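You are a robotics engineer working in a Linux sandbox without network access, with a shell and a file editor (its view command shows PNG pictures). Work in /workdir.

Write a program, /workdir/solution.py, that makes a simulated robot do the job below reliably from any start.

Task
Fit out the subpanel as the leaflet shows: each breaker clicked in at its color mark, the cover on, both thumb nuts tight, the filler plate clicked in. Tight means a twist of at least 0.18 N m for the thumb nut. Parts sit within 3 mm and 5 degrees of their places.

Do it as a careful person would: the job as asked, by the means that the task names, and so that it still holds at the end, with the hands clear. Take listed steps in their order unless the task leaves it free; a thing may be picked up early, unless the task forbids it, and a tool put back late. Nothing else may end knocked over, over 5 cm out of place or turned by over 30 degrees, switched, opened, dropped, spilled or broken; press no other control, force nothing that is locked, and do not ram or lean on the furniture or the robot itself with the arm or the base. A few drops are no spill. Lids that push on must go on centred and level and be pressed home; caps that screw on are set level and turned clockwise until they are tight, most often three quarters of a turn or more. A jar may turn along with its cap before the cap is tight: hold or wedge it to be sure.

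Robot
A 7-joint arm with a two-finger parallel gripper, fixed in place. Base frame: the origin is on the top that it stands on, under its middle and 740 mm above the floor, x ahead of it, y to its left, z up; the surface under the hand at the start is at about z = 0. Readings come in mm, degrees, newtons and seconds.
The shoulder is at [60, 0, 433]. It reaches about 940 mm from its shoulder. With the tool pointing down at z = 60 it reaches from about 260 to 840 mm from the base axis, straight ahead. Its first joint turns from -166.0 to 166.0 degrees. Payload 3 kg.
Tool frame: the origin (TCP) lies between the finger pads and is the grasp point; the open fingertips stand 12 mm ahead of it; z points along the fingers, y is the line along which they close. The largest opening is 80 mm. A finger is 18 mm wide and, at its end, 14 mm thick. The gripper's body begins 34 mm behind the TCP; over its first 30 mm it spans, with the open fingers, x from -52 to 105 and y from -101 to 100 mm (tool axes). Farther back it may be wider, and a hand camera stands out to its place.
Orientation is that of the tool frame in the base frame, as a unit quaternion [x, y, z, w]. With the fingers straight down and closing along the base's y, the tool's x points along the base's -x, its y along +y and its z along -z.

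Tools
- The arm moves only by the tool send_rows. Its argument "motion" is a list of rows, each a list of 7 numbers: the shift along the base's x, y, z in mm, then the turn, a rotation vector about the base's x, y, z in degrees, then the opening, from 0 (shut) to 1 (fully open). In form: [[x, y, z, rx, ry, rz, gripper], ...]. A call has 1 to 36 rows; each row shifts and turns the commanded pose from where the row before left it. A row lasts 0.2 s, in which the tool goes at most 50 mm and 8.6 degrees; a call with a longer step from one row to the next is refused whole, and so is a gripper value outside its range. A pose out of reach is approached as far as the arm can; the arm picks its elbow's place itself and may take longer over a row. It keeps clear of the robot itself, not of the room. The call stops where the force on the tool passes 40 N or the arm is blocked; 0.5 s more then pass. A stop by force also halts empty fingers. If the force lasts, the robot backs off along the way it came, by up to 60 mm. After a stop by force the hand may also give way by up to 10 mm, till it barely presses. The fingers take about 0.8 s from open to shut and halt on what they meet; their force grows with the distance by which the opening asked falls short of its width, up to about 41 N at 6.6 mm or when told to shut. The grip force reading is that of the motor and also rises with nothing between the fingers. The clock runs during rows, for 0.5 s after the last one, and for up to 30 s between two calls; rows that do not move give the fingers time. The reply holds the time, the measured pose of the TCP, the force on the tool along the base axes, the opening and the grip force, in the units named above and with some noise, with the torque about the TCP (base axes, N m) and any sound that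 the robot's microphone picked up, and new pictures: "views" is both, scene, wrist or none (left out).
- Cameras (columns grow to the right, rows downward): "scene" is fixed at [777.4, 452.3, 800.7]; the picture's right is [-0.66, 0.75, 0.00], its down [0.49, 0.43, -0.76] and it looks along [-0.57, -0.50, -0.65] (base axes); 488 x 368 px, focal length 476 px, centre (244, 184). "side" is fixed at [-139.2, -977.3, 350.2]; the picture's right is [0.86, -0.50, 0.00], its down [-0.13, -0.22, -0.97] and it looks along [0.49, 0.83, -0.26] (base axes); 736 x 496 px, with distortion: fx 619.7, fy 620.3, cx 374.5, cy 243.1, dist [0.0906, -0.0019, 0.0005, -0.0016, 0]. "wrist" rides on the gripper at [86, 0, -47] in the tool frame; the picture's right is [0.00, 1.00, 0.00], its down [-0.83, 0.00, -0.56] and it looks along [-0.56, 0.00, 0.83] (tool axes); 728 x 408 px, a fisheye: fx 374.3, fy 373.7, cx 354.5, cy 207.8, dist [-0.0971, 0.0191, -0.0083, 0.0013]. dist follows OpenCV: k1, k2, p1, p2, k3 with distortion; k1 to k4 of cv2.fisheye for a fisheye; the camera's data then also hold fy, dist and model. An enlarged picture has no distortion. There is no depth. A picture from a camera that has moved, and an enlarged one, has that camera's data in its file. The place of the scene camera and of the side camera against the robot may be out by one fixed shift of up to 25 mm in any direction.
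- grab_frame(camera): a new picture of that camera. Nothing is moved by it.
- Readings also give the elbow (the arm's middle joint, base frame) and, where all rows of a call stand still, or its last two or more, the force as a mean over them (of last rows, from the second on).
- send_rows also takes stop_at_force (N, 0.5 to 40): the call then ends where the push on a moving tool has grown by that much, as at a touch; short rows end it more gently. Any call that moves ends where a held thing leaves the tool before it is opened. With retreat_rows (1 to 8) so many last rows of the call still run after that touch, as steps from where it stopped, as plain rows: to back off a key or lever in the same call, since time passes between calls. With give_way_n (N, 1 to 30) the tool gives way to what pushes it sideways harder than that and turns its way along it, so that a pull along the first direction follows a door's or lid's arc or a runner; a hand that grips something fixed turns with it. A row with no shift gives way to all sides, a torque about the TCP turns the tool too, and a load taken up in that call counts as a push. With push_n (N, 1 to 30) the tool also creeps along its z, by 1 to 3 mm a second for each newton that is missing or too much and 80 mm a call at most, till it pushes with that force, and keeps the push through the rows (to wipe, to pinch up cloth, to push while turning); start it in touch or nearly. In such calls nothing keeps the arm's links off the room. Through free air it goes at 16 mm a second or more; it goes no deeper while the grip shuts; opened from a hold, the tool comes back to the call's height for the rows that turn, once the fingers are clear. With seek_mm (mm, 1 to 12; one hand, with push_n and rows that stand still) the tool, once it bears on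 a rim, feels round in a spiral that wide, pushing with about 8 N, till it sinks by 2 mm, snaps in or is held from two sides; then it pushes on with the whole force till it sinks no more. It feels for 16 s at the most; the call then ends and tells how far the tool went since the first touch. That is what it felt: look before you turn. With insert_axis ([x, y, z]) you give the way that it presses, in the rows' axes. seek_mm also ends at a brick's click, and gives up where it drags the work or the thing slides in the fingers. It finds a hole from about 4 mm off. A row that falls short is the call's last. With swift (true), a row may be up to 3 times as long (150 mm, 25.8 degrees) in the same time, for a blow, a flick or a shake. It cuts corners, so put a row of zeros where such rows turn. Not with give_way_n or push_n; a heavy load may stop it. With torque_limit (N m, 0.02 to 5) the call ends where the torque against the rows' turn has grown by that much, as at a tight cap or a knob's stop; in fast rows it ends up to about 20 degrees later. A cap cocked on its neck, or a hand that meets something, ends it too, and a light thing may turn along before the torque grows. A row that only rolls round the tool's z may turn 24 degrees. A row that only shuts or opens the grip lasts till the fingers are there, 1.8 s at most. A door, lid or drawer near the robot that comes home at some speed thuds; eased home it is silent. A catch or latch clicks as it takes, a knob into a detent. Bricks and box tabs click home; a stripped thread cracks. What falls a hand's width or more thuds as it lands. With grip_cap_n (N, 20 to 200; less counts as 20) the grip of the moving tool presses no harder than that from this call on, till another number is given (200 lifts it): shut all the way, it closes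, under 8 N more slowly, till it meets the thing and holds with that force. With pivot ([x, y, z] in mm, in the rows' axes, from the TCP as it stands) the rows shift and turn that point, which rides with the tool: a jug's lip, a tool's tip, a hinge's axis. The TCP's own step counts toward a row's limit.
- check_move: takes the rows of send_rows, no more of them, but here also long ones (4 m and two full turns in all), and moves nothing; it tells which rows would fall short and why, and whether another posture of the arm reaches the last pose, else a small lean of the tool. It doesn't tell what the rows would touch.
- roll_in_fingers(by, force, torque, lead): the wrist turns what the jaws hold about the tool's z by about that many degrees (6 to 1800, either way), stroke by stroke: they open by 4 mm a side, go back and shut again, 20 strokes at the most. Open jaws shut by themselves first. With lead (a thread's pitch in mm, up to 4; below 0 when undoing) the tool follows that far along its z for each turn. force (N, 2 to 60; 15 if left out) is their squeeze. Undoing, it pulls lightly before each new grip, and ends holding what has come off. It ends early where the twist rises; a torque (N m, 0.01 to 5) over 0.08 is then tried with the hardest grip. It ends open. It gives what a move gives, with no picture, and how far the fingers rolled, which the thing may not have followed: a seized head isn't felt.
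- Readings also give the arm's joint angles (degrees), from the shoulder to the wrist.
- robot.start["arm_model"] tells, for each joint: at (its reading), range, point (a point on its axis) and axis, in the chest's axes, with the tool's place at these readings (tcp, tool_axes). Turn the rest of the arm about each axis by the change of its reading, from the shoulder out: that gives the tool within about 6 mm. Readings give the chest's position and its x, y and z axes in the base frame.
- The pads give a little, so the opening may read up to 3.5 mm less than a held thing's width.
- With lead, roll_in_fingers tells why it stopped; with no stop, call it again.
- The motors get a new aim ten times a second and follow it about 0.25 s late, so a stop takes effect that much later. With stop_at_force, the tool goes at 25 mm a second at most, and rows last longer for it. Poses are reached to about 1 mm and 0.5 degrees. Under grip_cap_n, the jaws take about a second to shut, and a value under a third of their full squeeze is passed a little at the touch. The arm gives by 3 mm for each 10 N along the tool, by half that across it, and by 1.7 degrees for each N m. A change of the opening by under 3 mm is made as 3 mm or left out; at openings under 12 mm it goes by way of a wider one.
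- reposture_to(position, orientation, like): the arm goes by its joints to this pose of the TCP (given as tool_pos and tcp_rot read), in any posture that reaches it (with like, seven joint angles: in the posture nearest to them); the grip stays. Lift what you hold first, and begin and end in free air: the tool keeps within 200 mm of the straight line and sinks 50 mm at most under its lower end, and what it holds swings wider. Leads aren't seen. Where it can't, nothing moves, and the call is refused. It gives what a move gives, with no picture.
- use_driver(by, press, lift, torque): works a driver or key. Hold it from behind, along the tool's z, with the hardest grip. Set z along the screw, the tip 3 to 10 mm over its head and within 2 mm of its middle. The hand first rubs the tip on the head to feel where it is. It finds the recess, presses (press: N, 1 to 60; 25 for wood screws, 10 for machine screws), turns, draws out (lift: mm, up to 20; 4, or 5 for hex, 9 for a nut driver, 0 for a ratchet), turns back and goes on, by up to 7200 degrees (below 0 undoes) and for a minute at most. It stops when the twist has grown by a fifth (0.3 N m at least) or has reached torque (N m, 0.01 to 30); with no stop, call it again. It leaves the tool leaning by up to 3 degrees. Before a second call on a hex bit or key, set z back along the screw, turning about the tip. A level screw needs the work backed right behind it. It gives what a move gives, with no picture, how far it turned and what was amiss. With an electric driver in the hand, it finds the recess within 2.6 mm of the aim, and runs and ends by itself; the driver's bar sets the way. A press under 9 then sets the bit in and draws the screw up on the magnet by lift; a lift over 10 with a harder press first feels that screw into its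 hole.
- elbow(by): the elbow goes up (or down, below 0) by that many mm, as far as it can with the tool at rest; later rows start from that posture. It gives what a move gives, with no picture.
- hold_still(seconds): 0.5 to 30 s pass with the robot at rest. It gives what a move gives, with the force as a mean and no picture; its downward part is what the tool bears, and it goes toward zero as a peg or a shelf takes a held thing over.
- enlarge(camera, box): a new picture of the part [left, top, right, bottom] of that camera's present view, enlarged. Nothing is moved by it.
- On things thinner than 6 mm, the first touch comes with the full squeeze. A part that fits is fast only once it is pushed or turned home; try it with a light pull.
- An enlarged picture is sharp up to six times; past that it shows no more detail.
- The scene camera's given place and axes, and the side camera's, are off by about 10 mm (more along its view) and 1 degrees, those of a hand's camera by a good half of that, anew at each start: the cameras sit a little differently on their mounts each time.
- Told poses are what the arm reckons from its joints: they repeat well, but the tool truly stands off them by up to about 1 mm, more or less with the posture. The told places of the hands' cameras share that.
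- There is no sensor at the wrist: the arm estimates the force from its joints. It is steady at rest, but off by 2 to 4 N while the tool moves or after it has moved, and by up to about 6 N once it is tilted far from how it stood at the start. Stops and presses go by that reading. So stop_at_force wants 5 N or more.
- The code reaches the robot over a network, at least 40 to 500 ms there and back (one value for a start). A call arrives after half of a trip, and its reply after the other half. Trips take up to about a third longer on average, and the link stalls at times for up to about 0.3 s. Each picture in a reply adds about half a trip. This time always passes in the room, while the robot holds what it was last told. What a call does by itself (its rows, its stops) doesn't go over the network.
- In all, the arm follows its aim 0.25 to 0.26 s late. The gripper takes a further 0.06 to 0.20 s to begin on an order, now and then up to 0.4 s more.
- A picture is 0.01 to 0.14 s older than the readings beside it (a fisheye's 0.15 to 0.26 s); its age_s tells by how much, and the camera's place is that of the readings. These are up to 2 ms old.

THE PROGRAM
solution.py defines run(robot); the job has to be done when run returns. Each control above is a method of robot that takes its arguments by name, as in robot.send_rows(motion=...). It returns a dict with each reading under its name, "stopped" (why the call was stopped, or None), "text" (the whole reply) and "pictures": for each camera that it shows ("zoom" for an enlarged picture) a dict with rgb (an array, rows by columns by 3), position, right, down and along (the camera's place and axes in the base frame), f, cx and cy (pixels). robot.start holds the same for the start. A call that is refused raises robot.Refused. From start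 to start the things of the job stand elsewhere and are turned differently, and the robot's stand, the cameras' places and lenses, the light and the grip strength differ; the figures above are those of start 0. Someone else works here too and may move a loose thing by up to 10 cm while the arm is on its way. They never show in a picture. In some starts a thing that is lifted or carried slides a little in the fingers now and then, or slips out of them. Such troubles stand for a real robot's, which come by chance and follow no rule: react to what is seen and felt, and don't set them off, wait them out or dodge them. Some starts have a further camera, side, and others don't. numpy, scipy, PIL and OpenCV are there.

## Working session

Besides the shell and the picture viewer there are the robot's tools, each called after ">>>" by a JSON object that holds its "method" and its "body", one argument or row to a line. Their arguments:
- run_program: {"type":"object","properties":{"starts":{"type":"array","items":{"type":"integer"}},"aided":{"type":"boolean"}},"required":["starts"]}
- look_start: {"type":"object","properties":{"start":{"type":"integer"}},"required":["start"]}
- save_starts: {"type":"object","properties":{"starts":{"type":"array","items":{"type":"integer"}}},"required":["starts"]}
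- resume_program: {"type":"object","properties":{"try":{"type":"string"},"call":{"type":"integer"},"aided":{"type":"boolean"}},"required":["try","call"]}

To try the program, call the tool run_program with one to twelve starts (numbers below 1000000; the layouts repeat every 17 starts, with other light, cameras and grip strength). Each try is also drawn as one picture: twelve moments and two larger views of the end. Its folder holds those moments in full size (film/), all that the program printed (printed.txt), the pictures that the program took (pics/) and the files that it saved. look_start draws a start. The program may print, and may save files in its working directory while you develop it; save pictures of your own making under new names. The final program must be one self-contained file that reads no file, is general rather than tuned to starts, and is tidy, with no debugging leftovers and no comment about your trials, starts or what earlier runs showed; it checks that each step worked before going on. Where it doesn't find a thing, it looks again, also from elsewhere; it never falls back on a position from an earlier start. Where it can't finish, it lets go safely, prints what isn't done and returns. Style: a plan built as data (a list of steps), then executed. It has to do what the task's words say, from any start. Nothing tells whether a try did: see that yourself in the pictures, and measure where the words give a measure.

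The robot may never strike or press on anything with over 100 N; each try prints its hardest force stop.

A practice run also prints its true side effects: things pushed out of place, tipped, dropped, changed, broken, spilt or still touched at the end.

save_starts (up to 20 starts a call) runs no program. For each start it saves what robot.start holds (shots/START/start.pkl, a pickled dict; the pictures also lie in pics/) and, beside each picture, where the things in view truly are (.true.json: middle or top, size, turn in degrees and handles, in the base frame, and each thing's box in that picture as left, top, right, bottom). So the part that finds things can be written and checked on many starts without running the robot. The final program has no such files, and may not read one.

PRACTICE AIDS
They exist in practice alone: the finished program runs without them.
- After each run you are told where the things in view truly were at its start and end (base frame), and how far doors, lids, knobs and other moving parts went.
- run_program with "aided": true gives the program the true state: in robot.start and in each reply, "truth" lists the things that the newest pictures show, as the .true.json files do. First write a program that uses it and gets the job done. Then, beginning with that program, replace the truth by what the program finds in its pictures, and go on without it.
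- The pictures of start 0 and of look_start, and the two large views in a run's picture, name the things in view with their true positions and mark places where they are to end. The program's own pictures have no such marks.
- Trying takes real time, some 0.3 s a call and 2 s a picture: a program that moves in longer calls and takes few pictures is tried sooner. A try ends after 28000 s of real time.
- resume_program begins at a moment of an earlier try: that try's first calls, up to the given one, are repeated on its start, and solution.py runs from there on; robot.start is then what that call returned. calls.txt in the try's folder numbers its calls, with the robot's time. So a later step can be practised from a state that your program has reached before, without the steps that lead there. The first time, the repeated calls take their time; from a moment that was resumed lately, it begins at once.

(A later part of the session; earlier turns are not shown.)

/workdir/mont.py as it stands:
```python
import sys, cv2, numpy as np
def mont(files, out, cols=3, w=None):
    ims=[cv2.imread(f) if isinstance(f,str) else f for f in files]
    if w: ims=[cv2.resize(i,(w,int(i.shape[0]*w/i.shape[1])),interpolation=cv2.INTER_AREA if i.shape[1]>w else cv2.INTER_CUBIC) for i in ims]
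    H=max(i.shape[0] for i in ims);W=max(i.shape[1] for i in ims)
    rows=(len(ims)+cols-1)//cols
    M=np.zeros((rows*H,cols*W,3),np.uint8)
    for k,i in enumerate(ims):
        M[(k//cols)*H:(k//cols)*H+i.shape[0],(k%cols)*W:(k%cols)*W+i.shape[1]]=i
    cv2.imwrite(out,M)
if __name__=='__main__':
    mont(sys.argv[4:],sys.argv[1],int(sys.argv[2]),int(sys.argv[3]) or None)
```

```bash
cd /workdir && for s in 17 34; do echo == $s; cut -c1-330 runs/015_start$s/log.txt; done
```

```text
== 17
c plan 34 [ 30.7  30.9  24.  129.  150.7 -25.3 -10.3] [-15.4  26.4  16.  147.  136.7 -10.3 -48. ] 8 0.4
route 2
   rep [-11.4 -12.2   5.6 157.2  13.2  53.  -68.3] [-0.6 -0.   0.6  0.1  0.2  0.  -0.1] 3.8 None real 8.2
   rep [ 30.7  30.9  24.  129.  150.7 -25.3 -10.3] [-1.5  0.2  2.2  0.4 -2.7 -0.4  2.9] 8.1 None real 9.7
down 11.3 [305.5, 274.8, 16.5] cmd [305.4 274.9  16.5] rot [-0.1  0.1 -0.1] F [-2.1, -2.6, 1.5] M [0.29, -0.39, 0.08] gap 32.0 0.1 []
shut 12.9 [305.7, 274.8, 16.3] cmd [305.4 274.9  16.5] rot [-0.2  0.   0. ] F [-3.6, -2.8, 2.2] M [0.65, -0.28, 0.23] gap 9.9 39.2 []
lift 14.2 [305.7, 274.5, 31.4] cmd [305.4 274.9  31.5] rot [-0.2  0.   0. ] F [-1.9, -1.9, -4.8] M [0.21, -0.36, -0.06] gap 9.9 39.6 []
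up 16.3 [305.4, 274.7, 142.0] cmd [305.4 274.9 142. ] rot [-0.1 -0.1  0. ] F [-0.9, -0.5, -4.4] M [0.03, -0.31, -0.19] gap 9.9 39.4 []
over 20.3 [336.7, -51.0, 141.9] cmd [337.  -50.1 142. ] rot [ 0.2 -0.  -0.2] F [-1.1, -0.6, -3.3] M [0.08, -0.23, -0.1] gap 9.9 39.2 []
[-33.2  22.2  33.8 149.2 134.1 -16.9 -46.4]
   truth {'name': 'subpanel cover', 'centre': [309.0, -50.0, 138.0], 'yaw': -90.0, 'tilt': 0, 'foot_top_z': [126.0, 151.0]}
hover 22.6 [336.8, -50.6, 127.4] cmd [337.  -50.1 126.8] rot [ 0.   0.  -0.2] F [-1.0, -3.5, -1.9] M [0.41, -0.34, 0.03] gap 9.9 39.2 []
   truth {'name': 'subpanel cover', 'centre': [310.0, -50.0, 124.0], 'yaw': -90.0, 'tilt': 0, 'foot_top_z': [111.0, 136.0]}
in 25.5 [336.6, -50.3, 124.8] cmd [337.  -50.1 123.8] rot [ 0.   0.  -0.2] F [-0.3, -2.9, -2.2] M [0.31, -0.33, 0.07] gap 9.9 39.2 []
in 27.2 [336.7, -50.4, 120.9] cmd [337.  -50.1 120.8] rot [ 0.   0.  -0.2] F [-0.5, -2.2, -2.6] M [0.23, -0.42, 0.11] gap 9.9 38.9 []
in 29.0 [337.0, -50.7, 118.4] cmd [337.  -50.1 117.8] rot [ 0.   0.  -0.2] F [-0.6, -2.3, -1.8] M [0.31, -0.36, 0.13] gap 9.9 39.1 []
in 30.7 [336.7, -50.3, 115.5] cmd [337.  -50.1 114.8] rot [-0.  -0.2  0. ] F [1.4, -3.6, -1.4] M [0.4, -0.34, 0.22] gap 9.9 39.0 []
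in 32.4 [337.3, -50.5, 112.6] cmd [337.  -50.1 111.8] rot [ 0.   0.  -0.2] F [-0.3, -2.5, -2.7] M [0.27, -0.31, 0.12] gap 9.9 38.2 []
in 34.1 [337.1, -50.5, 109.2] cmd [337.  -50.1 108.8] rot [ 0.   0.  -0.1] F [-1.5, -2.9, -2.8] M [0.31, -0.35, 0.14] gap 9.9 38.9 []
in 35.8 [336.9, -50.5, 108.1] cmd [337.  -50.1 105.8] rot [0. 0. 0.] F [-2.4, -3.1, 6.4] M [0.75, -0.31, 0.18] gap 9.9 38.9 []
in 37.5 [337.0, -50.5, 108.0] cmd [337.  -50.1 102.8] rot [-0.2  0.  -0.1] F [-1.9, -1.7, 15.6] M [0.04, -0.38, -0.07] gap 9.9 38.7 []
   truth {'name': 'subpanel cover', 'centre': [310.0, -50.0, 105.0], 'yaw': -90.0, 'tilt': 0, 'foot_top_z': [92.0, 117.0]}
n plan 46 [ -10.8   67.8  -69.8  125.6   82.    61.4 -130.3] [ 93.   45.6 -58.6 156.4  95.8  37.8 -53. ] 6 0.4
route 3
   rep [-27.5  17.5  32.5 150.2 140.5 -22.5 -41.6] [-3.2  0.2  3.9  0.8 -3.2 -0.1  3.7] 44.4 None real 4.7
   rep [-21.4  20.3  -6.9 143.7 116.7  -5.3 -48.6] [-1.4  0.   1.1 -0.1  0.2 -0.3 -0.7] 46.6 None real 5.6
   rep [ -10.8   67.8  -69.8  125.6   82.    61.4 -130.3] [-1.6 -3.5  1.9  0.  -2.4 -3.3  0.4] 50.0 None real 10.1
down 53.3 [126.7, -513.8, 14.3] cmd [ 127.  -514.    14.5] rot [ 0.  -0.1 -0.1] F [-1.3, -2.3, 0.2] M [0.31, -0.24, 0.02] gap 43.9 0.0 []
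shut 54.8 [127.0, -513.9, 14.5] cmd [ 127.  -514.    14.5] rot [ 0.  -0.1 -0.1] F [-1.1, -2.0, 0.2] M [0.31, -0.23, 0.01] gap 24.6 38.9 []
lift 56.2 [126.8, -514.0, 29.2] cmd [ 127.  -514.    29.5] rot [ 0.  -0.1 -0.1] F [-1.0, -1.1, -1.8] M [0.07, -0.24, -0.14] gap 24.6 38.7 []
up 58.3 [126.8, -513.9, 145.6] cmd [ 127. -514.  145.] rot [ 0.1 -0.1 -0.1] F [-2.2, -1.7, -0.6] M [0.16, -0.27, -0.22] gap 24.6 38.7 []
over 63.5 [371.8, 55.0, 145.2] cmd [372.4  54.8 145. ] rot [-0.  -0.1  0.1] F [-1.6, -2.4, 0.0] M [0.18, -0.26, -0.05] gap 24.6 38.8 []
[ 97.4  34.6 -66.2 160.4  83.4  31.5 -46.5]
touch 67.9 [371.9, 55.1, 115.7] cmd [371.9  55.1 115.7] rot [0. 0. 0.] F [-2.0, -2.2, 3.4] M [0.2, -0.26, 0.05] gap 24.6 39.0 ["stopped in row 6: the force on the tool changed by as much as was asked; the commanded pose now lies on the row's line, as far along as the tool got"]
   truth {'name': 'thumb nut', 'centre': [372.0, 55.0, 109.0], 'yaw': 17.0, 'tilt': 0, 'foot_top_z': [101.0, 117.0]}
   truth {'name': 'thumb nut', 'centre': [377.0, -587.0, 8.0], 'yaw': 95.0, 'tilt': 0, 'foot_top_z': [0.0, 16.0]}
roll 119.2 [371.9, 55.4, 113.9] cmd [371.9  55.4 113.9] rot [0. 0. 0.] F [-1.7, -0.4, 0.9] M [0.16, -0.23, -0.09] gap 38.9 0.1 ['fingers rolled: 720.0', 'strokes: 6']
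[ 26.8  19.3  -1.9 160.4  63.9   0.3 -38.3]
   truth {'name': 'thumb nut', 'centre': [372.0, 55.0, 107.0], 'yaw': 15.0, 'tilt': 0, 'foot_top_z': [99.0, 115.0]}
   truth {'name': 'thumb nut', 'centre': [377.0, -587.0, 8.0], 'yaw': 95.0, 'tilt': 0, 'foot_top_z': [0.0, 16.0]}
roll 171.4 [372.0, 55.2, 111.6] cmd [372.   55.2 111.6] rot [0. 0. 0.] F [-1.9, 0.5, 0.9] M [-0.04, -0.25, -0.08] gap 38.9 0.1 ['fingers rolled: 720.0', 'strokes: 6']
[ 13.7  18.7   4.1 165.4  27.5  -5.2  -8.7]
   truth {'name': 'thumb nut', 'centre': [372.0, 55.0, 105.0], 'yaw': 14.0, 'tilt': 0, 'foot_top_z': [97.0, 113.0]}
   truth {'name': 'thumb nut', 'centre': [377.0, -587.0, 8.0], 'yaw': 95.0, 'tilt': 0, 'foot_top_z': [0.0, 16.0]}
roll 222.8 [371.7, 54.7, 108.5] cmd [371.7  54.7 108.5] rot [0. 0. 0.] F [-1.7, -1.6, -0.2] M [0.25, -0.29, -0.08] gap 39.1 0.1 ['fingers rolled: 720.0', 'strokes: 6']
[ 16.   19.6   0.6 166.1  19.5  -7.1  -1.1]
   truth {'name': 'thumb nut', 'centre': [372.0, 55.0, 103.0], 'yaw': 16.0, 'tilt': 0, 'foot_top_z': [95.0, 111.0]}
   truth {'name': 'thumb nut', 'centre': [377.0, -587.0, 8.0], 'yaw': 95.0, 'tilt': 0, 'foot_top_z': [0.0, 16.0]}
m plan 28 [-62.4  43.7   0.9  98.3  -1.   37.9 -61. ] [-27.3  20.3  -0.3 161.1  -4.3  -1.4 -23. ] 11 0.6
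route 2
   rep [-62.5  38.1   1.   99.7  -0.9  42.3 -61.1] [ 0.6  0.1 -0.7 -0.3  0.4  0.4 -0.4] 230.2 None real 11.2
   rep [-62.4  43.7   0.9  98.3  -1.   37.9 -61. ] [ 0.7  0.1 -0.8 -0.3  0.5  0.5 -0.5] 231.5 None real 3.4
down 234.8 [376.8, -586.9, 13.9] cmd [ 377.  -587.    14.5] rot [0.1 0.3 0.2] F [0.5, -0.8, 1.3] M [0.15, -0.04, 0.14] gap 44.2 0.1 []
shut 236.8 [376.8, -587.0, 14.3] cmd [ 377.  -587.    14.5] rot [-0.2  0.   0.2] F [0.6, -1.6, -0.1] M [0.22, -0.03, 0.06] gap 0.0 30.4 []
lift 238.1 [376.8, -586.9, 29.7] cmd [ 377.  -587.    29.5] rot [-0.2  0.   0.2] F [1.6, -1.9, 0.0] M [0.2, 0.07, -0.2] gap 0.0 30.4 []
up 240.2 [376.7, -587.1, 144.8] cmd [ 377. -587.  145.] rot [-0.2  0.   0.2] F [0.3, -3.5, -0.1] M [0.44, -0.03, -0.19] gap 0.0 30.6 []
over 244.9 [372.6, -156.1, 144.9] cmd [ 371.6 -155.2  145. ] rot [-0.1  0.2 -0.1] F [-1.7, -2.3, -0.9] M [0.25, -0.25, -0.1] gap 0.0 30.0 []
[-27.4  11.4   0.3 163.2  -2.8   5.6 -24. ]
touch 249.3 [373.1, -155.7, 116.4] cmd [ 373.1 -155.7  116.4] rot [0. 0. 0.] F [-2.0, -2.9, 0.6] M [0.36, -0.32, -0.1] gap 0.0 30.0 ["stopped in row 6: the force on the tool changed by as much as was asked; the commanded pose now lies on the row's line, as far along as the tool got"]
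   truth {'name': 'thumb nut', 'centre': [372.0, 55.0, 103.0], 'yaw': 16.0, 'tilt': 0, 'foot_top_z': [95.0, 111.0]}
   truth {'name': 'thumb nut', 'centre': [350.0, -522.0, 8.0], 'yaw': 94.0, 'tilt': 0, 'foot_top_z': [0.0, 16.0]}
seek 261.9 [365.1, -154.0, 116.3] cmd [ 365.1 -154.   116.3] rot [0. 0. 0.] F [-8.4, -4.3, 11.5] M [0.3, -0.38, -0.09] gap 0.0 30.7 ['the tool went since the first touch: [-8.1, 1.7, 0.0]']
roll 264.3 [364.4, -153.4, 116.1] cmd [ 364.4 -153.4  116.1] rot [0. 0. 0.] F [-1.3, -2.3, 0.3] M [0.34, -0.37, -0.04] gap 0.0 31.0 ['fingers rolled: 0.0', 'strokes: 0', 'stopped: the jaws are shut, and hold nothing']
[-27.3  17.9  -0.2 163.   -3.1  -1.1 -23.3]
   truth {'name': 'thumb nut', 'centre': [372.0, 55.0, 103.0], 'yaw': 16.0, 'tilt': 0, 'foot_top_z': [95.0, 111.0]}
   truth {'name': 'thumb nut', 'centre': [350.0, -522.0, 8.0], 'yaw': 94.0, 'tilt': 0, 'foot_top_z': [0.0, 16.0]}
roll 267.3 [364.4, -153.4, 116.1] cmd [ 364.4 -153.4  116.1] rot [0. 0. 0.] F [-1.2, -2.1, 0.2] M [0.34, -0.38, -0.03] gap 0.0 30.1 ['fingers rolled: 0.0', 'strokes: 0', 'stopped: the jaws are shut, and hold nothing']
[-27.3  17.9  -0.2 163.   -3.1  -1.1 -23.3]
   truth {'name': 'thumb nut', 'centre': [372.0, 55.0, 103.0], 'yaw': 16.0, 'tilt': 0, 'foot_top_z': [95.0, 111.0]}
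   truth {'name': 'thumb nut', 'centre': [350.0, -522.0, 8.0], 'yaw': 94.0, 'tilt': 0, 'foot_top_z': [0.0, 16.0]}
roll 270.5 [364.4, -153.4, 116.1] cmd [ 364.4 -153.4  116.1] rot [0. 0. 0.] F [-1.4, -2.3, 0.1] M [0.35, -0.4, -0.05] gap 0.0 30.6 ['fingers rolled: 0.0', 'strokes: 0', 'stopped: the jaws are shut, and hold nothing']
[-27.3  17.9  -0.2 163.   -3.1  -1.1 -23.3]
   truth {'name': 'thumb nut', 'centre': [372.0, 55.0, 103.0], 'yaw': 16.0, 'tilt': 0, 'foot_top_z': [95.0, 111.0]}
   truth {'name': 'thumb nut', 'centre': [350.0, -522.0, 8.0], 'yaw': 94.0, 'tilt': 0, 'foot_top_z': [0.0, 16.0]}
real 1149.4689898490906
== 34
c plan 34 [ 30.7  30.9  24.  129.  150.7 -25.3 -10.3] [-15.4  26.4  16.  147.  136.7 -10.3 -48. ] 8 0.4
route 2
   rep [ -3.4  12.1  11.8 152.2 101.6  -6.3 -34.4] [ 0.3 -0.2 -0.3  0.4 -1.1  0.1  1.2] 3.8 None real 8.3
   rep [ 30.7  30.9  24.  129.  150.7 -25.3 -10.3] [-2.9  0.6  3.9  0.5 -4.5 -0.7  4.6] 5.9 None real 4.5
down 9.0 [305.5, 274.3, 16.8] cmd [305.4 274.9  16.5] rot [0.  0.2 0. ] F [0.4, -1.3, 1.4] M [0.17, 0.19, 0.07] gap 32.1 0.1 []
shut 10.4 [305.6, 274.4, 16.9] cmd [305.4 274.9  16.5] rot [0.  0.  0.2] F [0.2, -0.5, 1.4] M [-0.05, -0.17, 0.09] gap 9.9 40.8 []
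lift 11.7 [305.5, 274.9, 31.6] cmd [305.4 274.9  31.5] rot [0. 0. 0.] F [0.7, -0.9, -4.2] M [0.2, 0.14, 0.04] gap 9.9 41.6 []
up 13.7 [305.3, 274.8, 141.9] cmd [305.4 274.9 142. ] rot [0. 0. 0.] F [0.9, -1.1, -3.7] M [0.05, 0.06, 0.01] gap 9.9 40.8 []
over 17.5 [337.0, -51.2, 142.2] cmd [337.  -50.1 142. ] rot [ 0.   0.2 -0.1] F [0.0, 0.0, -4.1] M [-0.06, 0.07, -0.01] gap 9.9 41.0 []
[-33.4  22.5  33.8 148.9 134.5 -17.4 -47. ]
   truth {'name': 'subpanel cover', 'centre': [309.0, -50.0, 138.0], 'yaw': -90.0, 'tilt': 0, 'foot_top_z': [125.0, 151.0]}
hover 19.6 [337.0, -50.9, 127.6] cmd [337.  -50.1 126.8] rot [-0.1  0.2 -0.1] F [0.6, -0.8, -3.6] M [0.06, 0.1, 0.14] gap 9.9 41.1 []
   truth {'name': 'subpanel cover', 'centre': [310.0, -50.0, 123.0], 'yaw': -90.0, 'tilt': 0, 'foot_top_z': [110.0, 136.0]}
in 22.3 [337.0, -50.8, 124.1] cmd [337.  -50.1 123.8] rot [-0.1  0.2 -0.1] F [0.1, -0.9, -3.6] M [0.12, 0.11, 0.11] gap 9.9 41.2 []
in 23.9 [337.3, -50.9, 121.0] cmd [337.  -50.1 120.8] rot [0. 0. 0.] F [0.3, -0.7, -3.7] M [0.06, 0.17, 0.06] gap 9.9 41.2 []
in 25.6 [336.7, -50.7, 118.0] cmd [337.  -50.1 117.8] rot [0. 0. 0.] F [-0.1, -0.5, -3.5] M [0.06, 0.12, 0.12] gap 9.9 40.7 []
in 27.4 [337.2, -50.8, 115.4] cmd [337.  -50.1 114.8] rot [0. 0. 0.] F [0.2, -0.5, -3.2] M [0.03, 0.07, 0.16] gap 9.9 40.2 []
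in 29.0 [337.1, -50.3, 112.5] cmd [337.  -50.1 111.8] rot [0. 0. 0.] F [0.7, -0.1, -3.3] M [0.0, 0.11, 0.13] gap 9.9 41.4 []
in 30.6 [337.2, -50.0, 109.0] cmd [337.  -50.1 108.8] rot [0. 0. 0.] F [0.4, -0.7, -3.8] M [0.04, 0.05, 0.05] gap 9.9 40.6 []
in 32.3 [337.0, -50.4, 108.6] cmd [337.  -50.1 105.8] rot [0. 0. 0.] F [-1.7, -1.5, 7.8] M [0.51, 0.12, 0.07] gap 9.9 40.7 []
in 33.9 [337.2, -50.2, 108.6] cmd [337.  -50.1 102.8] rot [-0.2  0.   0. ] F [-1.5, 0.0, 14.9] M [0.47, 0.14, 0.18] gap 9.9 41.1 []
   truth {'name': 'subpanel cover', 'centre': [310.0, -50.0, 105.0], 'yaw': -90.0, 'tilt': 0, 'foot_top_z': [92.0, 117.0]}
f plan 44 [-19.9  60.8 -57.2 108.5  67.   52.9 -47.1] [ 46.4  33.3 -51.  163.5 102.4  25.9 -13. ] 7 0.6
route 2
   rep [ -1.5  14.5  -9.9 146.1 116.   -2.9 -46.6] [ 0.7  0.1 -0.7 -0.   0.3  0.3 -0.3] 41.8 None real 8.2
   rep [-19.9  60.8 -57.2 108.5  67.   52.9 -47.1] [-1.8 -2.2  2.4  0.3 -2.6 -2.2  0.5] 44.3 None real 7.7
down 47.4 [233.1, -578.9, 23.1] cmd [ 232.8 -578.8   22. ] rot [-0.1 -0.1  0.2] F [1.6, 0.6, 3.7] M [-0.13, 0.13, 0.04] gap 27.9 0.0 []
shut 48.8 [232.7, -578.9, 23.1] cmd [ 232.8 -578.8   22. ] rot [-0.1 -0.1 -0.3] F [0.8, 0.5, 3.4] M [-0.14, 0.13, 0.0] gap 4.2 41.3 []
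lift 50.0 [232.3, -579.1, 37.4] cmd [ 232.8 -578.8   37. ] rot [-0.1 -0.1 -0.3] F [0.5, 0.4, 0.3] M [-0.03, 0.14, 0.01] gap 4.2 41.2 []
up 52.1 [232.5, -577.9, 134.7] cmd [ 232.8 -578.8  135. ] rot [-0.1 -0.1 -0.3] F [0.6, -0.6, 0.1] M [0.16, 0.19, 0.14] gap 4.2 41.1 []
over 55.9 [278.7, -137.9, 134.8] cmd [ 279.7 -138.8  135. ] rot [0.  0.2 0.1] F [-0.6, 0.3, -0.5] M [-0.05, 0.04, 0.04] gap 4.2 40.8 []
[ 45.   21.  -52.7 167.2  90.3  16.5  -6.1]
in 59.5 [279.5, -138.3, 118.3] cmd [ 279.7 -138.8  118.3] rot [0.  0.2 0.1] F [0.3, 1.1, 1.1] M [-0.06, 0.21, 0.04] gap 4.2 41.1 []
in 61.1 [279.8, -138.0, 116.5] cmd [ 279.7 -138.8  116.3] rot [0.  0.2 0.1] F [0.0, 0.8, 1.0] M [-0.06, 0.15, 0.04] gap 4.2 41.4 []
in 62.8 [279.6, -138.5, 114.2] cmd [ 279.7 -138.8  114.3] rot [0.  0.2 0.1] F [0.4, 1.0, 1.2] M [-0.08, 0.14, 0.06] gap 4.2 41.1 []
in 64.4 [279.8, -138.2, 112.7] cmd [ 279.7 -138.8  112.3] rot [0.  0.2 0.1] F [0.5, 0.7, 1.6] M [-0.06, 0.12, 0.04] gap 4.2 41.0 []
in 66.0 [279.4, -137.8, 110.8] cmd [ 279.7 -138.8  110.3] rot [0. 0. 0.] F [0.9, 1.1, 0.2] M [-0.05, 0.19, 0.01] gap 4.2 41.2 ['heard: snap']
in 67.7 [279.5, -137.9, 110.7] cmd [ 279.7 -138.8  108.3] rot [0. 0. 0.] F [1.3, 2.8, 10.4] M [-0.08, 0.22, 0.03] gap 4.2 41.3 []
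in 69.3 [279.5, -137.9, 110.7] cmd [ 279.7 -138.8  106.3] rot [0. 0. 0.] F [1.5, 3.1, 15.7] M [-0.09, 0.23, -0.02] gap 4.2 41.1 []
in 71.0 [279.5, -137.9, 110.7] cmd [ 279.7 -138.8  104.3] rot [0. 0. 0.] F [1.4, 3.8, 24.1] M [-0.05, 0.24, 0.0] gap 4.2 41.2 []
in 72.6 [279.4, -137.9, 110.7] cmd [ 279.7 -138.8  102.3] rot [0. 0. 0.] F [1.4, 4.9, 33.0] M [-0.03, 0.24, 0.03] gap 4.2 40.8 []
   truth {'name': 'filler plate', 'centre': [280.0, -138.0, 101.0], 'yaw': 90.0, 'tilt': 0, 'foot_top_z': [88.0, 113.0]}
m plan 28 [-62.4  43.7   0.9  98.3  -1.   37.9 -61. ] [-27.3  20.3  -0.3 161.1  -4.3  -1.4 -23. ] 11 0.6
route 1
   rep [-62.4  43.7   0.9  98.3  -1.   37.9 -61. ] [ 0.1 -0.  -0.3  0.1  0.3  0.1 -0.4] 82.8 None real 14.2
down 85.9 [376.3, -586.7, 14.7] cmd [ 377.  -587.    14.5] rot [0.1 0.  0.1] F [0.1, 0.1, 0.0] M [0.04, 0.06, 0.07] gap 44.2 0.1 []
shut 87.4 [377.0, -586.5, 14.9] cmd [ 377.  -587.    14.5] rot [0.1 0.  0.1] F [0.2, 0.1, -0.1] M [0.05, 0.08, 0.08] gap 0.0 31.4 []
lift 88.6 [377.2, -586.4, 29.5] cmd [ 377.  -587.    29.5] rot [0.1 0.  0.1] F [0.1, 0.3, -0.1] M [0.02, 0.1, -0.02] gap 0.0 32.1 []
up 90.7 [377.2, -586.9, 145.1] cmd [ 377. -587.  145.] rot [0.1 0.  0.1] F [0.6, 0.7, 0.3] M [-0.04, 0.24, -0.03] gap 0.0 31.4 []
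over 94.4 [371.9, -154.4, 145.4] cmd [ 371.6 -155.2  145. ] rot [-0.3 -0.2  0.1] F [0.6, 0.9, 0.3] M [-0.09, 0.05, 0.02] gap 0.0 31.6 []
[-27.3  11.1   0.3 163.6  -3.    5.  -23.9]
touch 98.6 [372.4, -154.9, 116.9] cmd [ 372.4 -154.9  116.9] rot [0. 0. 0.] F [0.7, 0.7, 1.4] M [0.0, 0.15, 0.08] gap 0.0 31.4 ["stopped in row 6: the force on the tool changed by as much as was asked; the commanded pose now lies on the row's line, as far along as the tool got"]
   truth {'name': 'thumb nut', 'centre': [127.0, -514.0, 8.0], 'yaw': 18.0, 'tilt': 0, 'foot_top_z': [0.0, 16.0]}
   truth {'name': 'thumb nut', 'centre': [413.0, -550.0, 8.0], 'yaw': 95.0, 'tilt': 0, 'foot_top_z': [0.0, 16.0]}
roll 101.4 [372.5, -154.9, 116.9] cmd [ 372.5 -154.9  116.9] rot [0. 0. 0.] F [0.6, 0.6, 1.5] M [-0.01, 0.14, 0.09] gap 0.0 31.8 ['fingers rolled: 0.0', 'strokes: 0', 'stopped: the jaws are shut, and hold nothing']
[-26.9  18.2  -0.2 161.7  -3.1   0.  -23.9]
   truth {'name': 'thumb nut', 'centre': [127.0, -514.0, 8.0], 'yaw': 18.0, 'tilt': 0, 'foot_top_z': [0.0, 16.0]}
   truth {'name': 'thumb nut', 'centre': [413.0, -550.0, 8.0], 'yaw': 95.0, 'tilt': 0, 'foot_top_z': [0.0, 16.0]}
roll 104.2 [372.5, -154.9, 116.9] cmd [ 372.5 -154.9  116.9] rot [0. 0. 0.] F [0.5, 0.7, 1.7] M [-0.02, 0.14, 0.09] gap 0.0 31.6 ['fingers rolled: 0.0', 'strokes: 0', 'stopped: the jaws are shut, and hold nothing']
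[-26.9  18.2  -0.2 161.7  -3.1   0.  -23.9]
   truth {'name': 'thumb nut', 'centre': [127.0, -514.0, 8.0], 'yaw': 18.0, 'tilt': 0, 'foot_top_z': [0.0, 16.0]}
   truth {'name': 'thumb nut', 'centre': [413.0, -550.0, 8.0], 'yaw': 95.0, 'tilt': 0, 'foot_top_z': [0.0, 16.0]}
roll 107.1 [372.5, -154.9, 116.9] cmd [ 372.5 -154.9  116.9] rot [0. 0. 0.] F [0.6, 0.8, 1.5] M [-0.01, 0.15, 0.1] gap 0.0 31.6 ['fingers rolled: 0.0', 'strokes: 0', 'stopped: the jaws are shut, and hold nothing']
[-26.9  18.2  -0.2 161.7  -3.1   0.  -23.9]
   truth {'name': 'thumb nut', 'centre': [127.0, -514.0, 8.0], 'yaw': 18.0, 'tilt': 0, 'foot_top_z': [0.0, 16.0]}
   truth {'name': 'thumb nut', 'centre': [413.0, -550.0, 8.0], 'yaw': 95.0, 'tilt': 0, 'foot_top_z': [0.0, 16.0]}
real 472.64247608184814
```

```bash
cd /workdir && for s in 51 68 119 136; do echo == $s; grep -v "   rep\|^route" runs/015_start$s/log.txt | cut -c1-260 ; done
```

```text
== 51
variant 0 457.8
b plan 48 [ -52.9   18.4  -28.4  146.3 -153.   -19.4  -30.7] [  -3.1   22.8   -1.4  156.6 -141.1   -0.9   47. ] 9 0.1
down 7.5 [137.9, -272.6, 62.2] cmd [ 137.  -273.    62.5] rot [ 0.1 -0.1 -0. ] F [0.2, 1.2, 0.6] M [-0.23, 0.2, 0.15] gap 60.0 0.1 []
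shut 9.1 [137.7, -273.0, 62.1] cmd [ 137.  -273.    62.5] rot [ 0.  -0.2 -0. ] F [0.2, -0.2, 1.1] M [0.02, 0.07, 0.26] gap 41.5 39.9 []
lift 10.1 [137.1, -272.6, 77.5] cmd [ 137.  -273.    77.5] rot [ 0.  -0.2 -0. ] F [-0.3, -0.2, -1.7] M [0.13, -0.02, 0.14] gap 41.5 40.2 []
up 11.7 [137.2, -272.5, 165.4] cmd [ 137. -273.  165.] rot [ 0.1 -0.1 -0. ] F [1.9, -0.1, -1.5] M [0.02, 0.31, 0.11] gap 41.5 40.0 []
over 14.4 [242.0, -44.6, 165.2] cmd [280.3  37.5 165. ] rot [-0.  -0.3  4. ] F [-0.1, -0.5, -0.4] M [-0.01, 0.02, 0.33] gap 41.5 40.1 ["out of reach, approached as far as the arm can: row 9 (row 9: the arm would meet the robot's body; short by 6.0 mm and 0.0 d
[  19.2    8.2  -47.8  166.  -142.6  -10.4   21. ]
hover 15.2 [241.9, -45.0, 165.4] cmd [280.3  37.5 120.4] rot [ 0.2 -0.3  4. ] F [0.4, -0.4, -0.5] M [-0.03, 0.11, 0.32] gap 41.5 40.3 ["out of reach, approached as far as the arm can: row 1 (row 1: the arm would meet the robot's body; short by 15.0 mm and 0.0 
in 16.3 [241.9, -45.1, 165.3] cmd [280.3  37.5  96.4] rot [ 0.2 -0.3  4. ] F [0.3, -0.5, -0.7] M [-0.02, 0.08, 0.33] gap 41.5 39.9 ["out of reach, approached as far as the arm can: row 1 (row 1: the arm would meet the robot's body; short by 3.0 mm and 0.0 degr
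   truth {'name': 'fifteen-amp breaker', 'centre': [242.0, -44.0, 140.0], 'yaw': -86.0, 'tilt': 0, 'foot_top_z': [103.0, 177.0]}
   truth {'name': 'fifteen-amp breaker', 'centre': [493.0, -396.0, 12.0], 'yaw': -10.0, 'tilt': 90, 'foot_top_z': [0.0, 25.0]}
open 17.6 [242.0, -44.9, 165.3] cmd [280.3  37.5  96.4] rot [-0.3  0.   4. ] F [0.5, -0.8, 0.9] M [-0.03, -0.02, 0.1] gap 55.7 0.0 []
   truth {'name': 'fifteen-amp breaker', 'centre': [258.0, -111.0, 60.0], 'yaw': 180.0, 'tilt': 90, 'foot_top_z': [40.0, 81.0]}
   truth {'name': 'fifteen-amp breaker', 'centre': [493.0, -396.0, 12.0], 'yaw': -10.0, 'tilt': 90, 'foot_top_z': [0.0, 25.0]}
5 [-30.6]
r plan 35 [-41.9  27.  -33.4 134.1  49.8  67.4  10.9] [ -74.1   61.7    7.3   79.5    9.8   84.5 -163. ] 32 0.6
down 28.0 [231.6, -360.3, 60.6] cmd [ 231.6 -360.3   60.6] rot [0. 0. 0.] F [1.2, -0.3, 0.1] M [0.05, 0.12, 0.24] gap 55.7 0.0 ['stopped in row 3: the force on the tool passed its limit at 67 N (the readings are from after the stop); the commanded pose is now 
shut 29.5 [232.3, -360.9, 62.4] cmd [ 231.6 -360.3   60.6] rot [ 0.9 -0.9  0.2] F [0.3, 0.3, 0.9] M [-0.12, 0.03, 0.13] gap 0.0 30.1 []
lift 30.7 [232.4, -363.0, 60.0] cmd [ 232.4 -363.    60. ] rot [0. 0. 0.] F [0.3, -0.8, 1.8] M [0.06, 0.08, 0.19] gap 0.0 0.1 ['stopped in row 3: the force on the tool passed its limit at 51 N (the readings are from after the stop); the commanded pose is now t
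up 30.7 [232.4, -363.0, 60.0] cmd [ 232.4 -363.    60. ] rot [0. 0. 0.] F [0.3, -0.8, 1.8] M [0.06, 0.08, 0.19] gap 0.0 0.1 ['stopped in row 3: the force on the tool passed its limit at 51 N (the readings are from after the stop); the commanded pose is now the
== 68
variant 1 384.1
b plan 48 [-110.    21.2   46.5  149.3  134.9  -21.8 -127.4] [ 18.1  23.4   3.  154.6 149.   -2.3 -38. ] 9 0.1
down 7.3 [137.2, -272.9, 62.4] cmd [ 137.  -273.    62.5] rot [0.  0.  0.2] F [-0.4, 0.7, -0.2] M [-0.12, -0.03, 0.0] gap 60.1 0.0 []
shut 9.1 [137.2, -272.8, 62.4] cmd [ 137.  -273.    62.5] rot [0.  0.  0.2] F [-1.1, 0.5, 0.3] M [-0.09, -0.03, 0.0] gap 41.7 36.7 []
lift 10.3 [137.2, -273.6, 77.5] cmd [ 137.  -273.    77.5] rot [0.  0.  0.2] F [-0.6, 0.0, -0.7] M [-0.02, 0.03, -0.03] gap 41.7 37.2 []
up 12.2 [137.2, -272.8, 165.2] cmd [ 137. -273.  165.] rot [0.  0.  0.2] F [-0.1, 1.5, -1.0] M [-0.05, 0.01, -0.07] gap 41.7 37.1 []
over 16.1 [282.6, 39.0, 165.3] cmd [282.3  39.  165. ] rot [0. 0. 0.] F [0.6, -1.0, -0.7] M [0.01, 0.32, 0.05] gap 41.7 37.0 []
[-19.7  12.8  40.9 158.4 144.6 -14.5 -34.8]
hover 18.0 [282.6, 38.8, 120.3] cmd [282.3  39.  120.4] rot [-0.  -0.2  0. ] F [0.8, 0.7, -0.7] M [-0.2, 0.26, 0.17] gap 41.7 37.1 []
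in 21.1 [280.3, 38.5, 102.2] cmd [280.3  38.5 102.2] rot [0. 0. 0.] F [-2.1, 3.8, 19.1] M [0.49, -0.14, 0.14] gap 41.7 36.9 ["stopped in row 8: the force on the tool changed by as much as was asked; the commanded pose now lies on the row's line, as far along a
   truth {'name': 'fifteen-amp breaker', 'centre': [280.0, 39.0, 77.0], 'yaw': -90.0, 'tilt': 0, 'foot_top_z': [40.0, 114.0]}
   truth {'name': 'fifteen-amp breaker', 'centre': [493.0, -396.0, 12.0], 'yaw': -10.0, 'tilt': 90, 'foot_top_z': [0.0, 25.0]}
open 23.4 [279.9, 38.3, 102.3] cmd [280.3  38.5 102.2] rot [-0.1 -0.1  0. ] F [0.8, 0.8, 0.2] M [-0.18, 0.17, -0.08] gap 55.8 0.0 ['heard: snap']
   truth {'name': 'fifteen-amp breaker', 'centre': [280.0, 39.0, 77.0], 'yaw': -90.0, 'tilt': 0, 'foot_top_z': [40.0, 114.0]}
   truth {'name': 'fifteen-amp breaker', 'centre': [493.0, -396.0, 12.0], 'yaw': -10.0, 'tilt': 90, 'foot_top_z': [0.0, 25.0]}
7 [-28.1]
r plan 28 [-115.8   21.    42.6  146.7    8.7   32.8 -135.7] [-39.9  48.5  -7.  119.  -97.8  58.4 -13. ] 25 0.8
down 35.7 [231.8, -357.6, 16.0] cmd [ 231.6 -357.6   16.1] rot [-0.1  0.  -0. ] F [-0.5, 0.4, 1.5] M [-0.04, 0.04, 0.16] gap 55.8 0.1 []
shut 37.7 [231.7, -357.7, 16.1] cmd [ 231.6 -357.6   16.1] rot [-0.2  0.   0.1] F [-0.2, 0.1, 0.9] M [-0.07, 0.11, 0.18] gap 42.1 36.9 []
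lift 39.0 [231.5, -357.8, 31.2] cmd [ 231.6 -357.6   31.1] rot [-0.2  0.   0.1] F [0.8, 0.5, -2.2] M [0.0, 0.09, 0.14] gap 42.1 37.2 []
up 41.3 [231.5, -357.2, 159.9] cmd [ 231.6 -357.6  160. ] rot [-0.2  0.   0.1] F [-0.5, -0.3, -1.4] M [0.04, 0.04, 0.04] gap 42.1 37.5 []
over 45.9 [311.6, -476.3, 159.7] cmd [ 311.9 -476.7  160. ] rot [0.2 0.  0. ] F [0.9, 0.9, -0.6] M [0.02, -0.19, 0.07] gap 42.1 36.8 []
[-35.   33.4 -12.4 128.  -94.2  55.9 -20.5]
   truth {'name': 'twenty-amp breaker', 'centre': [311.0, -480.0, 135.0], 'yaw': 60.0, 'tilt': 0, 'foot_top_z': [97.0, 173.0]}
   truth {'name': 'twenty-amp breaker', 'centre': [375.0, -375.0, 12.0], 'yaw': 164.0, 'tilt': 90, 'foot_top_z': [0.0, 25.0]}
set 53.4 [312.2, -477.1, 63.5] cmd [ 312.2 -477.1   63.5] rot [0. 0. 0.] F [1.1, 2.1, 1.6] M [0.11, 0.03, 0.17] gap 42.1 36.8 ["stopped in row 6: the force on the tool changed by as much as was asked; the commanded pose now lies on the row's line, as far along
   truth {'name': 'twenty-amp breaker', 'centre': [311.0, -480.0, 38.0], 'yaw': 60.0, 'tilt': 0, 'foot_top_z': [0.0, 76.0]}
   truth {'name': 'twenty-amp breaker', 'centre': [375.0, -375.0, 12.0], 'yaw': 164.0, 'tilt': 90, 'foot_top_z': [0.0, 25.0]}
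wanted 59.99999999999999
real 237.13247323036194
== 119
variant 1 376.9
b plan 48 [-110.    21.2   46.5  149.3  134.9  -21.8 -127.4] [ 18.1  23.4   3.  154.6 149.   -2.3 -38. ] 9 0.1
down 7.6 [137.2, -272.8, 62.5] cmd [ 137.  -273.    62.5] rot [ 0.  0. -0.] F [2.2, -0.1, 0.8] M [0.09, 0.33, 0.13] gap 60.1 0.0 []
shut 9.5 [137.1, -272.8, 62.4] cmd [ 137.  -273.    62.5] rot [ 0.  0. -0.] F [2.2, 0.8, 0.8] M [-0.01, 0.27, 0.1] gap 41.8 44.0 []
lift 10.9 [136.7, -273.2, 77.4] cmd [ 137.  -273.    77.5] rot [ 0.  0. -0.] F [0.5, -0.1, -0.6] M [0.19, 0.05, -0.32] gap 41.8 44.0 []
up 12.9 [137.0, -272.9, 165.0] cmd [ 137. -273.  165.] rot [ 0.  0. -0.] F [-1.4, -0.4, -1.3] M [0.29, -0.15, -0.07] gap 41.8 44.1 []
over 17.1 [282.4, 39.1, 165.0] cmd [282.3  39.  165. ] rot [ 0.1 -0.1  0. ] F [-0.5, 2.4, 1.3] M [-0.19, -0.06, -0.17] gap 41.8 43.7 []
[-20.   12.9  41.  158.4 144.6 -14.4 -35.1]
hover 19.1 [282.1, 38.9, 120.3] cmd [282.3  39.  120.4] rot [0. 0. 0.] F [-2.1, 0.8, 0.6] M [0.06, -0.35, 0.06] gap 41.4 43.2 []
in 22.7 [280.2, 38.8, 104.8] cmd [280.2  38.8 104.8] rot [0. 0. 0.] F [-4.3, -1.7, 15.1] M [0.21, -0.19, -0.19] gap 41.4 43.3 ['heard: snap', "stopped in row 8: the force on the tool changed by as much as was asked; the commanded pose now lies on the row's lin
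   truth {'name': 'fifteen-amp breaker', 'centre': [280.0, 39.0, 77.0], 'yaw': -90.0, 'tilt': 0, 'foot_top_z': [40.0, 114.0]}
   truth {'name': 'fifteen-amp breaker', 'centre': [493.0, -396.0, 12.0], 'yaw': -10.0, 'tilt': 90, 'foot_top_z': [0.0, 25.0]}
open 26.1 [280.1, 38.8, 104.7] cmd [280.2  38.8 104.8] rot [-0.1 -0.2  0.1] F [1.2, 1.6, 1.0] M [-0.07, 0.23, -0.04] gap 56.5 0.0 []
   truth {'name': 'fifteen-amp breaker', 'centre': [280.0, 39.0, 77.0], 'yaw': -90.0, 'tilt': 0, 'foot_top_z': [40.0, 114.0]}
   truth {'name': 'fifteen-amp breaker', 'centre': [493.0, -396.0, 12.0], 'yaw': -10.0, 'tilt': 90, 'foot_top_z': [0.0, 25.0]}
7 [-28.1]
r plan 27 [-115.8   21.    42.6  146.7    8.7   32.8 -135.7] [-39.9  48.5  -7.  119.  -97.8  58.4 -13. ] 25 0.8
down 39.2 [231.4, -357.9, 15.7] cmd [ 231.6 -357.6   16.1] rot [ 0.   0.  -0.1] F [1.7, -0.1, 0.3] M [0.16, 0.32, 0.17] gap 56.5 0.0 []
shut 41.3 [231.3, -358.1, 15.8] cmd [ 231.6 -357.6   16.1] rot [-0.  -0.1 -0.2] F [0.8, 2.0, 0.0] M [-0.04, 0.15, 0.18] gap 42.1 44.3 []
lift 42.7 [231.5, -357.5, 30.8] cmd [ 231.6 -357.6   31.1] rot [-0.  -0.1 -0.2] F [2.0, -1.8, -0.9] M [0.24, 0.31, 0.02] gap 42.1 43.7 []
up 45.1 [231.5, -357.2, 160.0] cmd [ 231.6 -357.6  160. ] rot [ 0.   0.  -0.1] F [-0.6, -1.4, -0.8] M [0.24, -0.03, -0.02] gap 42.1 44.4 []
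over 49.4 [312.1, -476.4, 160.5] cmd [ 311.9 -476.7  160. ] rot [-0.1 -0.1  0. ] F [0.8, 1.0, -0.8] M [-0.06, 0.03, -0.09] gap 42.1 44.1 []
[-34.5  33.4 -12.9 128.  -94.2  55.7 -20.3]
   truth {'name': 'twenty-amp breaker', 'centre': [310.0, -480.0, 133.0], 'yaw': 60.0, 'tilt': 0, 'foot_top_z': [95.0, 172.0]}
   truth {'name': 'twenty-amp breaker', 'centre': [375.0, -375.0, 12.0], 'yaw': 164.0, 'tilt': 90, 'foot_top_z': [0.0, 25.0]}
set 56.7 [312.2, -476.5, 64.7] cmd [ 312.2 -476.5   64.7] rot [0. 0. 0.] F [1.7, 2.7, 1.4] M [0.04, 0.16, 0.06] gap 42.1 43.9 ["stopped in row 6: the force on the tool changed by as much as was asked; the commanded pose now lies on the row's line, as far along
   truth {'name': 'twenty-amp breaker', 'centre': [311.0, -479.0, 38.0], 'yaw': 60.0, 'tilt': 0, 'foot_top_z': [0.0, 76.0]}
   truth {'name': 'twenty-amp breaker', 'centre': [375.0, -375.0, 12.0], 'yaw': 164.0, 'tilt': 90, 'foot_top_z': [0.0, 25.0]}
wanted 59.99999999999999
real 250.71987676620483
== 136
variant 1 346.6
b plan 48 [-110.    21.2   46.5  149.3  134.9  -21.8 -127.4] [ 18.1  23.4   3.  154.6 149.   -2.3 -38. ] 9 0.1
down 6.8 [137.4, -273.1, 62.3] cmd [ 137.  -273.    62.5] rot [ 0.  -0.3 -0. ] F [0.9, -0.7, 1.6] M [0.0, 0.08, 0.2] gap 60.1 0.0 []
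shut 8.4 [137.3, -273.0, 62.4] cmd [ 137.  -273.    62.5] rot [ 0.  -0.3  0.1] F [1.0, -0.7, 1.5] M [0.04, 0.09, 0.18] gap 41.9 36.9 []
lift 9.5 [136.4, -273.6, 77.9] cmd [ 137.  -273.    77.5] rot [ 0.  -0.2 -0. ] F [0.4, 0.6, -2.5] M [-0.05, 0.07, -0.04] gap 41.9 36.9 []
up 11.2 [137.1, -272.9, 165.2] cmd [ 137. -273.  165.] rot [ 0.  -0.2  0.1] F [2.0, -0.3, -1.9] M [0.03, 0.15, -0.05] gap 41.9 36.9 []
over 14.7 [281.8, 39.6, 164.6] cmd [282.3  39.  165. ] rot [ 0.1 -0.1  0. ] F [0.4, -1.0, -0.2] M [0.04, -0.04, 0.06] gap 41.9 37.5 []
[-18.9  12.7  40.2 158.5 144.6 -14.1 -34.8]
hover 16.4 [281.9, 39.0, 120.4] cmd [282.3  39.  120.4] rot [-0.  -0.2  0. ] F [0.6, -1.0, -1.4] M [0.09, 0.14, 0.07] gap 41.9 37.8 []
in 19.4 [279.9, 38.6, 102.1] cmd [279.9  38.6 102.1] rot [0. 0. 0.] F [-3.6, -2.7, 17.7] M [0.02, -0.31, -0.12] gap 41.9 36.9 ['heard: snap', "stopped in row 8: the force on the tool changed by as much as was asked; the commanded pose now lies on the row's lin
   truth {'name': 'fifteen-amp breaker', 'centre': [280.0, 39.0, 77.0], 'yaw': -90.0, 'tilt': 0, 'foot_top_z': [40.0, 114.0]}
   truth {'name': 'fifteen-amp breaker', 'centre': [493.0, -396.0, 12.0], 'yaw': -10.0, 'tilt': 90, 'foot_top_z': [0.0, 25.0]}
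open 21.6 [280.0, 38.6, 102.1] cmd [279.9  38.6 102.1] rot [0. 0. 0.] F [1.3, -1.0, -1.1] M [0.19, 0.11, 0.08] gap 55.8 0.1 []
   truth {'name': 'fifteen-amp breaker', 'centre': [280.0, 39.0, 77.0], 'yaw': -90.0, 'tilt': 0, 'foot_top_z': [40.0, 114.0]}
   truth {'name': 'fifteen-amp breaker', 'centre': [493.0, -396.0, 12.0], 'yaw': -10.0, 'tilt': 90, 'foot_top_z': [0.0, 25.0]}
7 [-28.1]
r plan 28 [-115.8   21.    42.6  146.7    8.7   32.8 -135.7] [-39.9  48.5  -7.  119.  -97.8  58.4 -13. ] 25 0.8
down 32.5 [231.9, -357.2, 15.9] cmd [ 231.6 -357.6   16.1] rot [ 0.1  0.1 -0.1] F [1.2, -1.0, 1.1] M [-0.03, 0.23, 0.37] gap 55.8 0.0 []
shut 34.2 [231.7, -357.2, 16.0] cmd [ 231.6 -357.6   16.1] rot [0.2 0.2 0. ] F [1.0, -1.0, 0.6] M [-0.07, 0.31, 0.25] gap 41.9 36.8 []
lift 35.4 [231.7, -357.7, 31.1] cmd [ 231.6 -357.6   31.1] rot [-0.   0.2  0. ] F [0.8, -0.1, -1.7] M [-0.17, 0.33, -0.06] gap 41.9 37.2 []
up 37.5 [231.6, -357.1, 159.9] cmd [ 231.6 -357.6  160. ] rot [0.1 0.1 0. ] F [2.0, -1.7, -0.8] M [0.08, 0.36, 0.1] gap 41.9 36.8 []
over 41.1 [312.3, -476.6, 159.9] cmd [ 311.9 -476.7  160. ] rot [-0.1  0.1  0.3] F [-1.2, 0.4, -1.8] M [0.02, -0.25, 0.09] gap 41.9 37.1 []
[-34.1  33.6 -13.3 127.9 -94.2  55.6 -20.3]
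   truth {'name': 'twenty-amp breaker', 'centre': [310.0, -480.0, 134.0], 'yaw': 60.0, 'tilt': 0, 'foot_top_z': [96.0, 172.0]}
   truth {'name': 'twenty-amp breaker', 'centre': [375.0, -375.0, 12.0], 'yaw': 164.0, 'tilt': 90, 'foot_top_z': [0.0, 25.0]}
set 46.5 [312.1, -476.7, 64.0] cmd [ 312.1 -476.7   64. ] rot [0. 0. 0.] F [0.0, -0.4, 0.3] M [0.22, -0.19, 0.12] gap 41.9 37.3 ["stopped in row 6: the force on the tool changed by as much as was asked; the commanded pose now lies on the row's line, as far alo
   truth {'name': 'twenty-amp breaker', 'centre': [311.0, -480.0, 38.0], 'yaw': 60.0, 'tilt': 0, 'foot_top_z': [0.0, 76.0]}
   truth {'name': 'twenty-amp breaker', 'centre': [375.0, -375.0, 12.0], 'yaw': 164.0, 'tilt': 90, 'foot_top_z': [0.0, 25.0]}
wanted 59.99999999999999
real 204.48259472846985
```

```bash
cd /workdir && ls runs/015_start17 runs/015_start51 runs/015_start51/pics && python3 mont.py v/a.png 3 520 runs/015_start17/cb.png runs/015_start17/ce.png runs/015_start17/nb.png runs/015_start17/nd.png runs/015_start34/fb.png runs/015_start34/fe.png && grep -h "out of reach" runs/015_start51/log.txt | head -1 | cut -c200-1200
```

```text
runs/015_start17:
ca.pkl
ca.png
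calls.txt
cb.pkl
cb.png
ce.pkl
ce.png
film
film.png
log.txt
ma.pkl
ma.png
mb.pkl
mb.png
md.pkl
md.png
na.pkl
na.png
nb.pkl
nb.png
nd.pkl
nd.png
pics
printed.txt
solution.py

runs/015_start51:
ba.pkl
ba.png
bb.pkl
bb.png
be.pkl
be.png
calls.txt
film
film.png
log.txt
pics
printed.txt
ra.pkl
ra.png
solution.py

runs/015_start51/pics:
000_scene.json
000_scene.png
000_side.json
000_side.png
000_wrist.json
000_wrist.png
010_zoom.json
010_zoom.png
013_zoom.json
013_zoom.png
015_wrist.json
015_wrist.png
019_zoom.json
019_zoom.png
020_wrist.json
020_wrist.png
028_zoom.json
028_zoom.png
he arm would meet the robot's body; short by 6.0 mm and 0.0 degrees)"]
```

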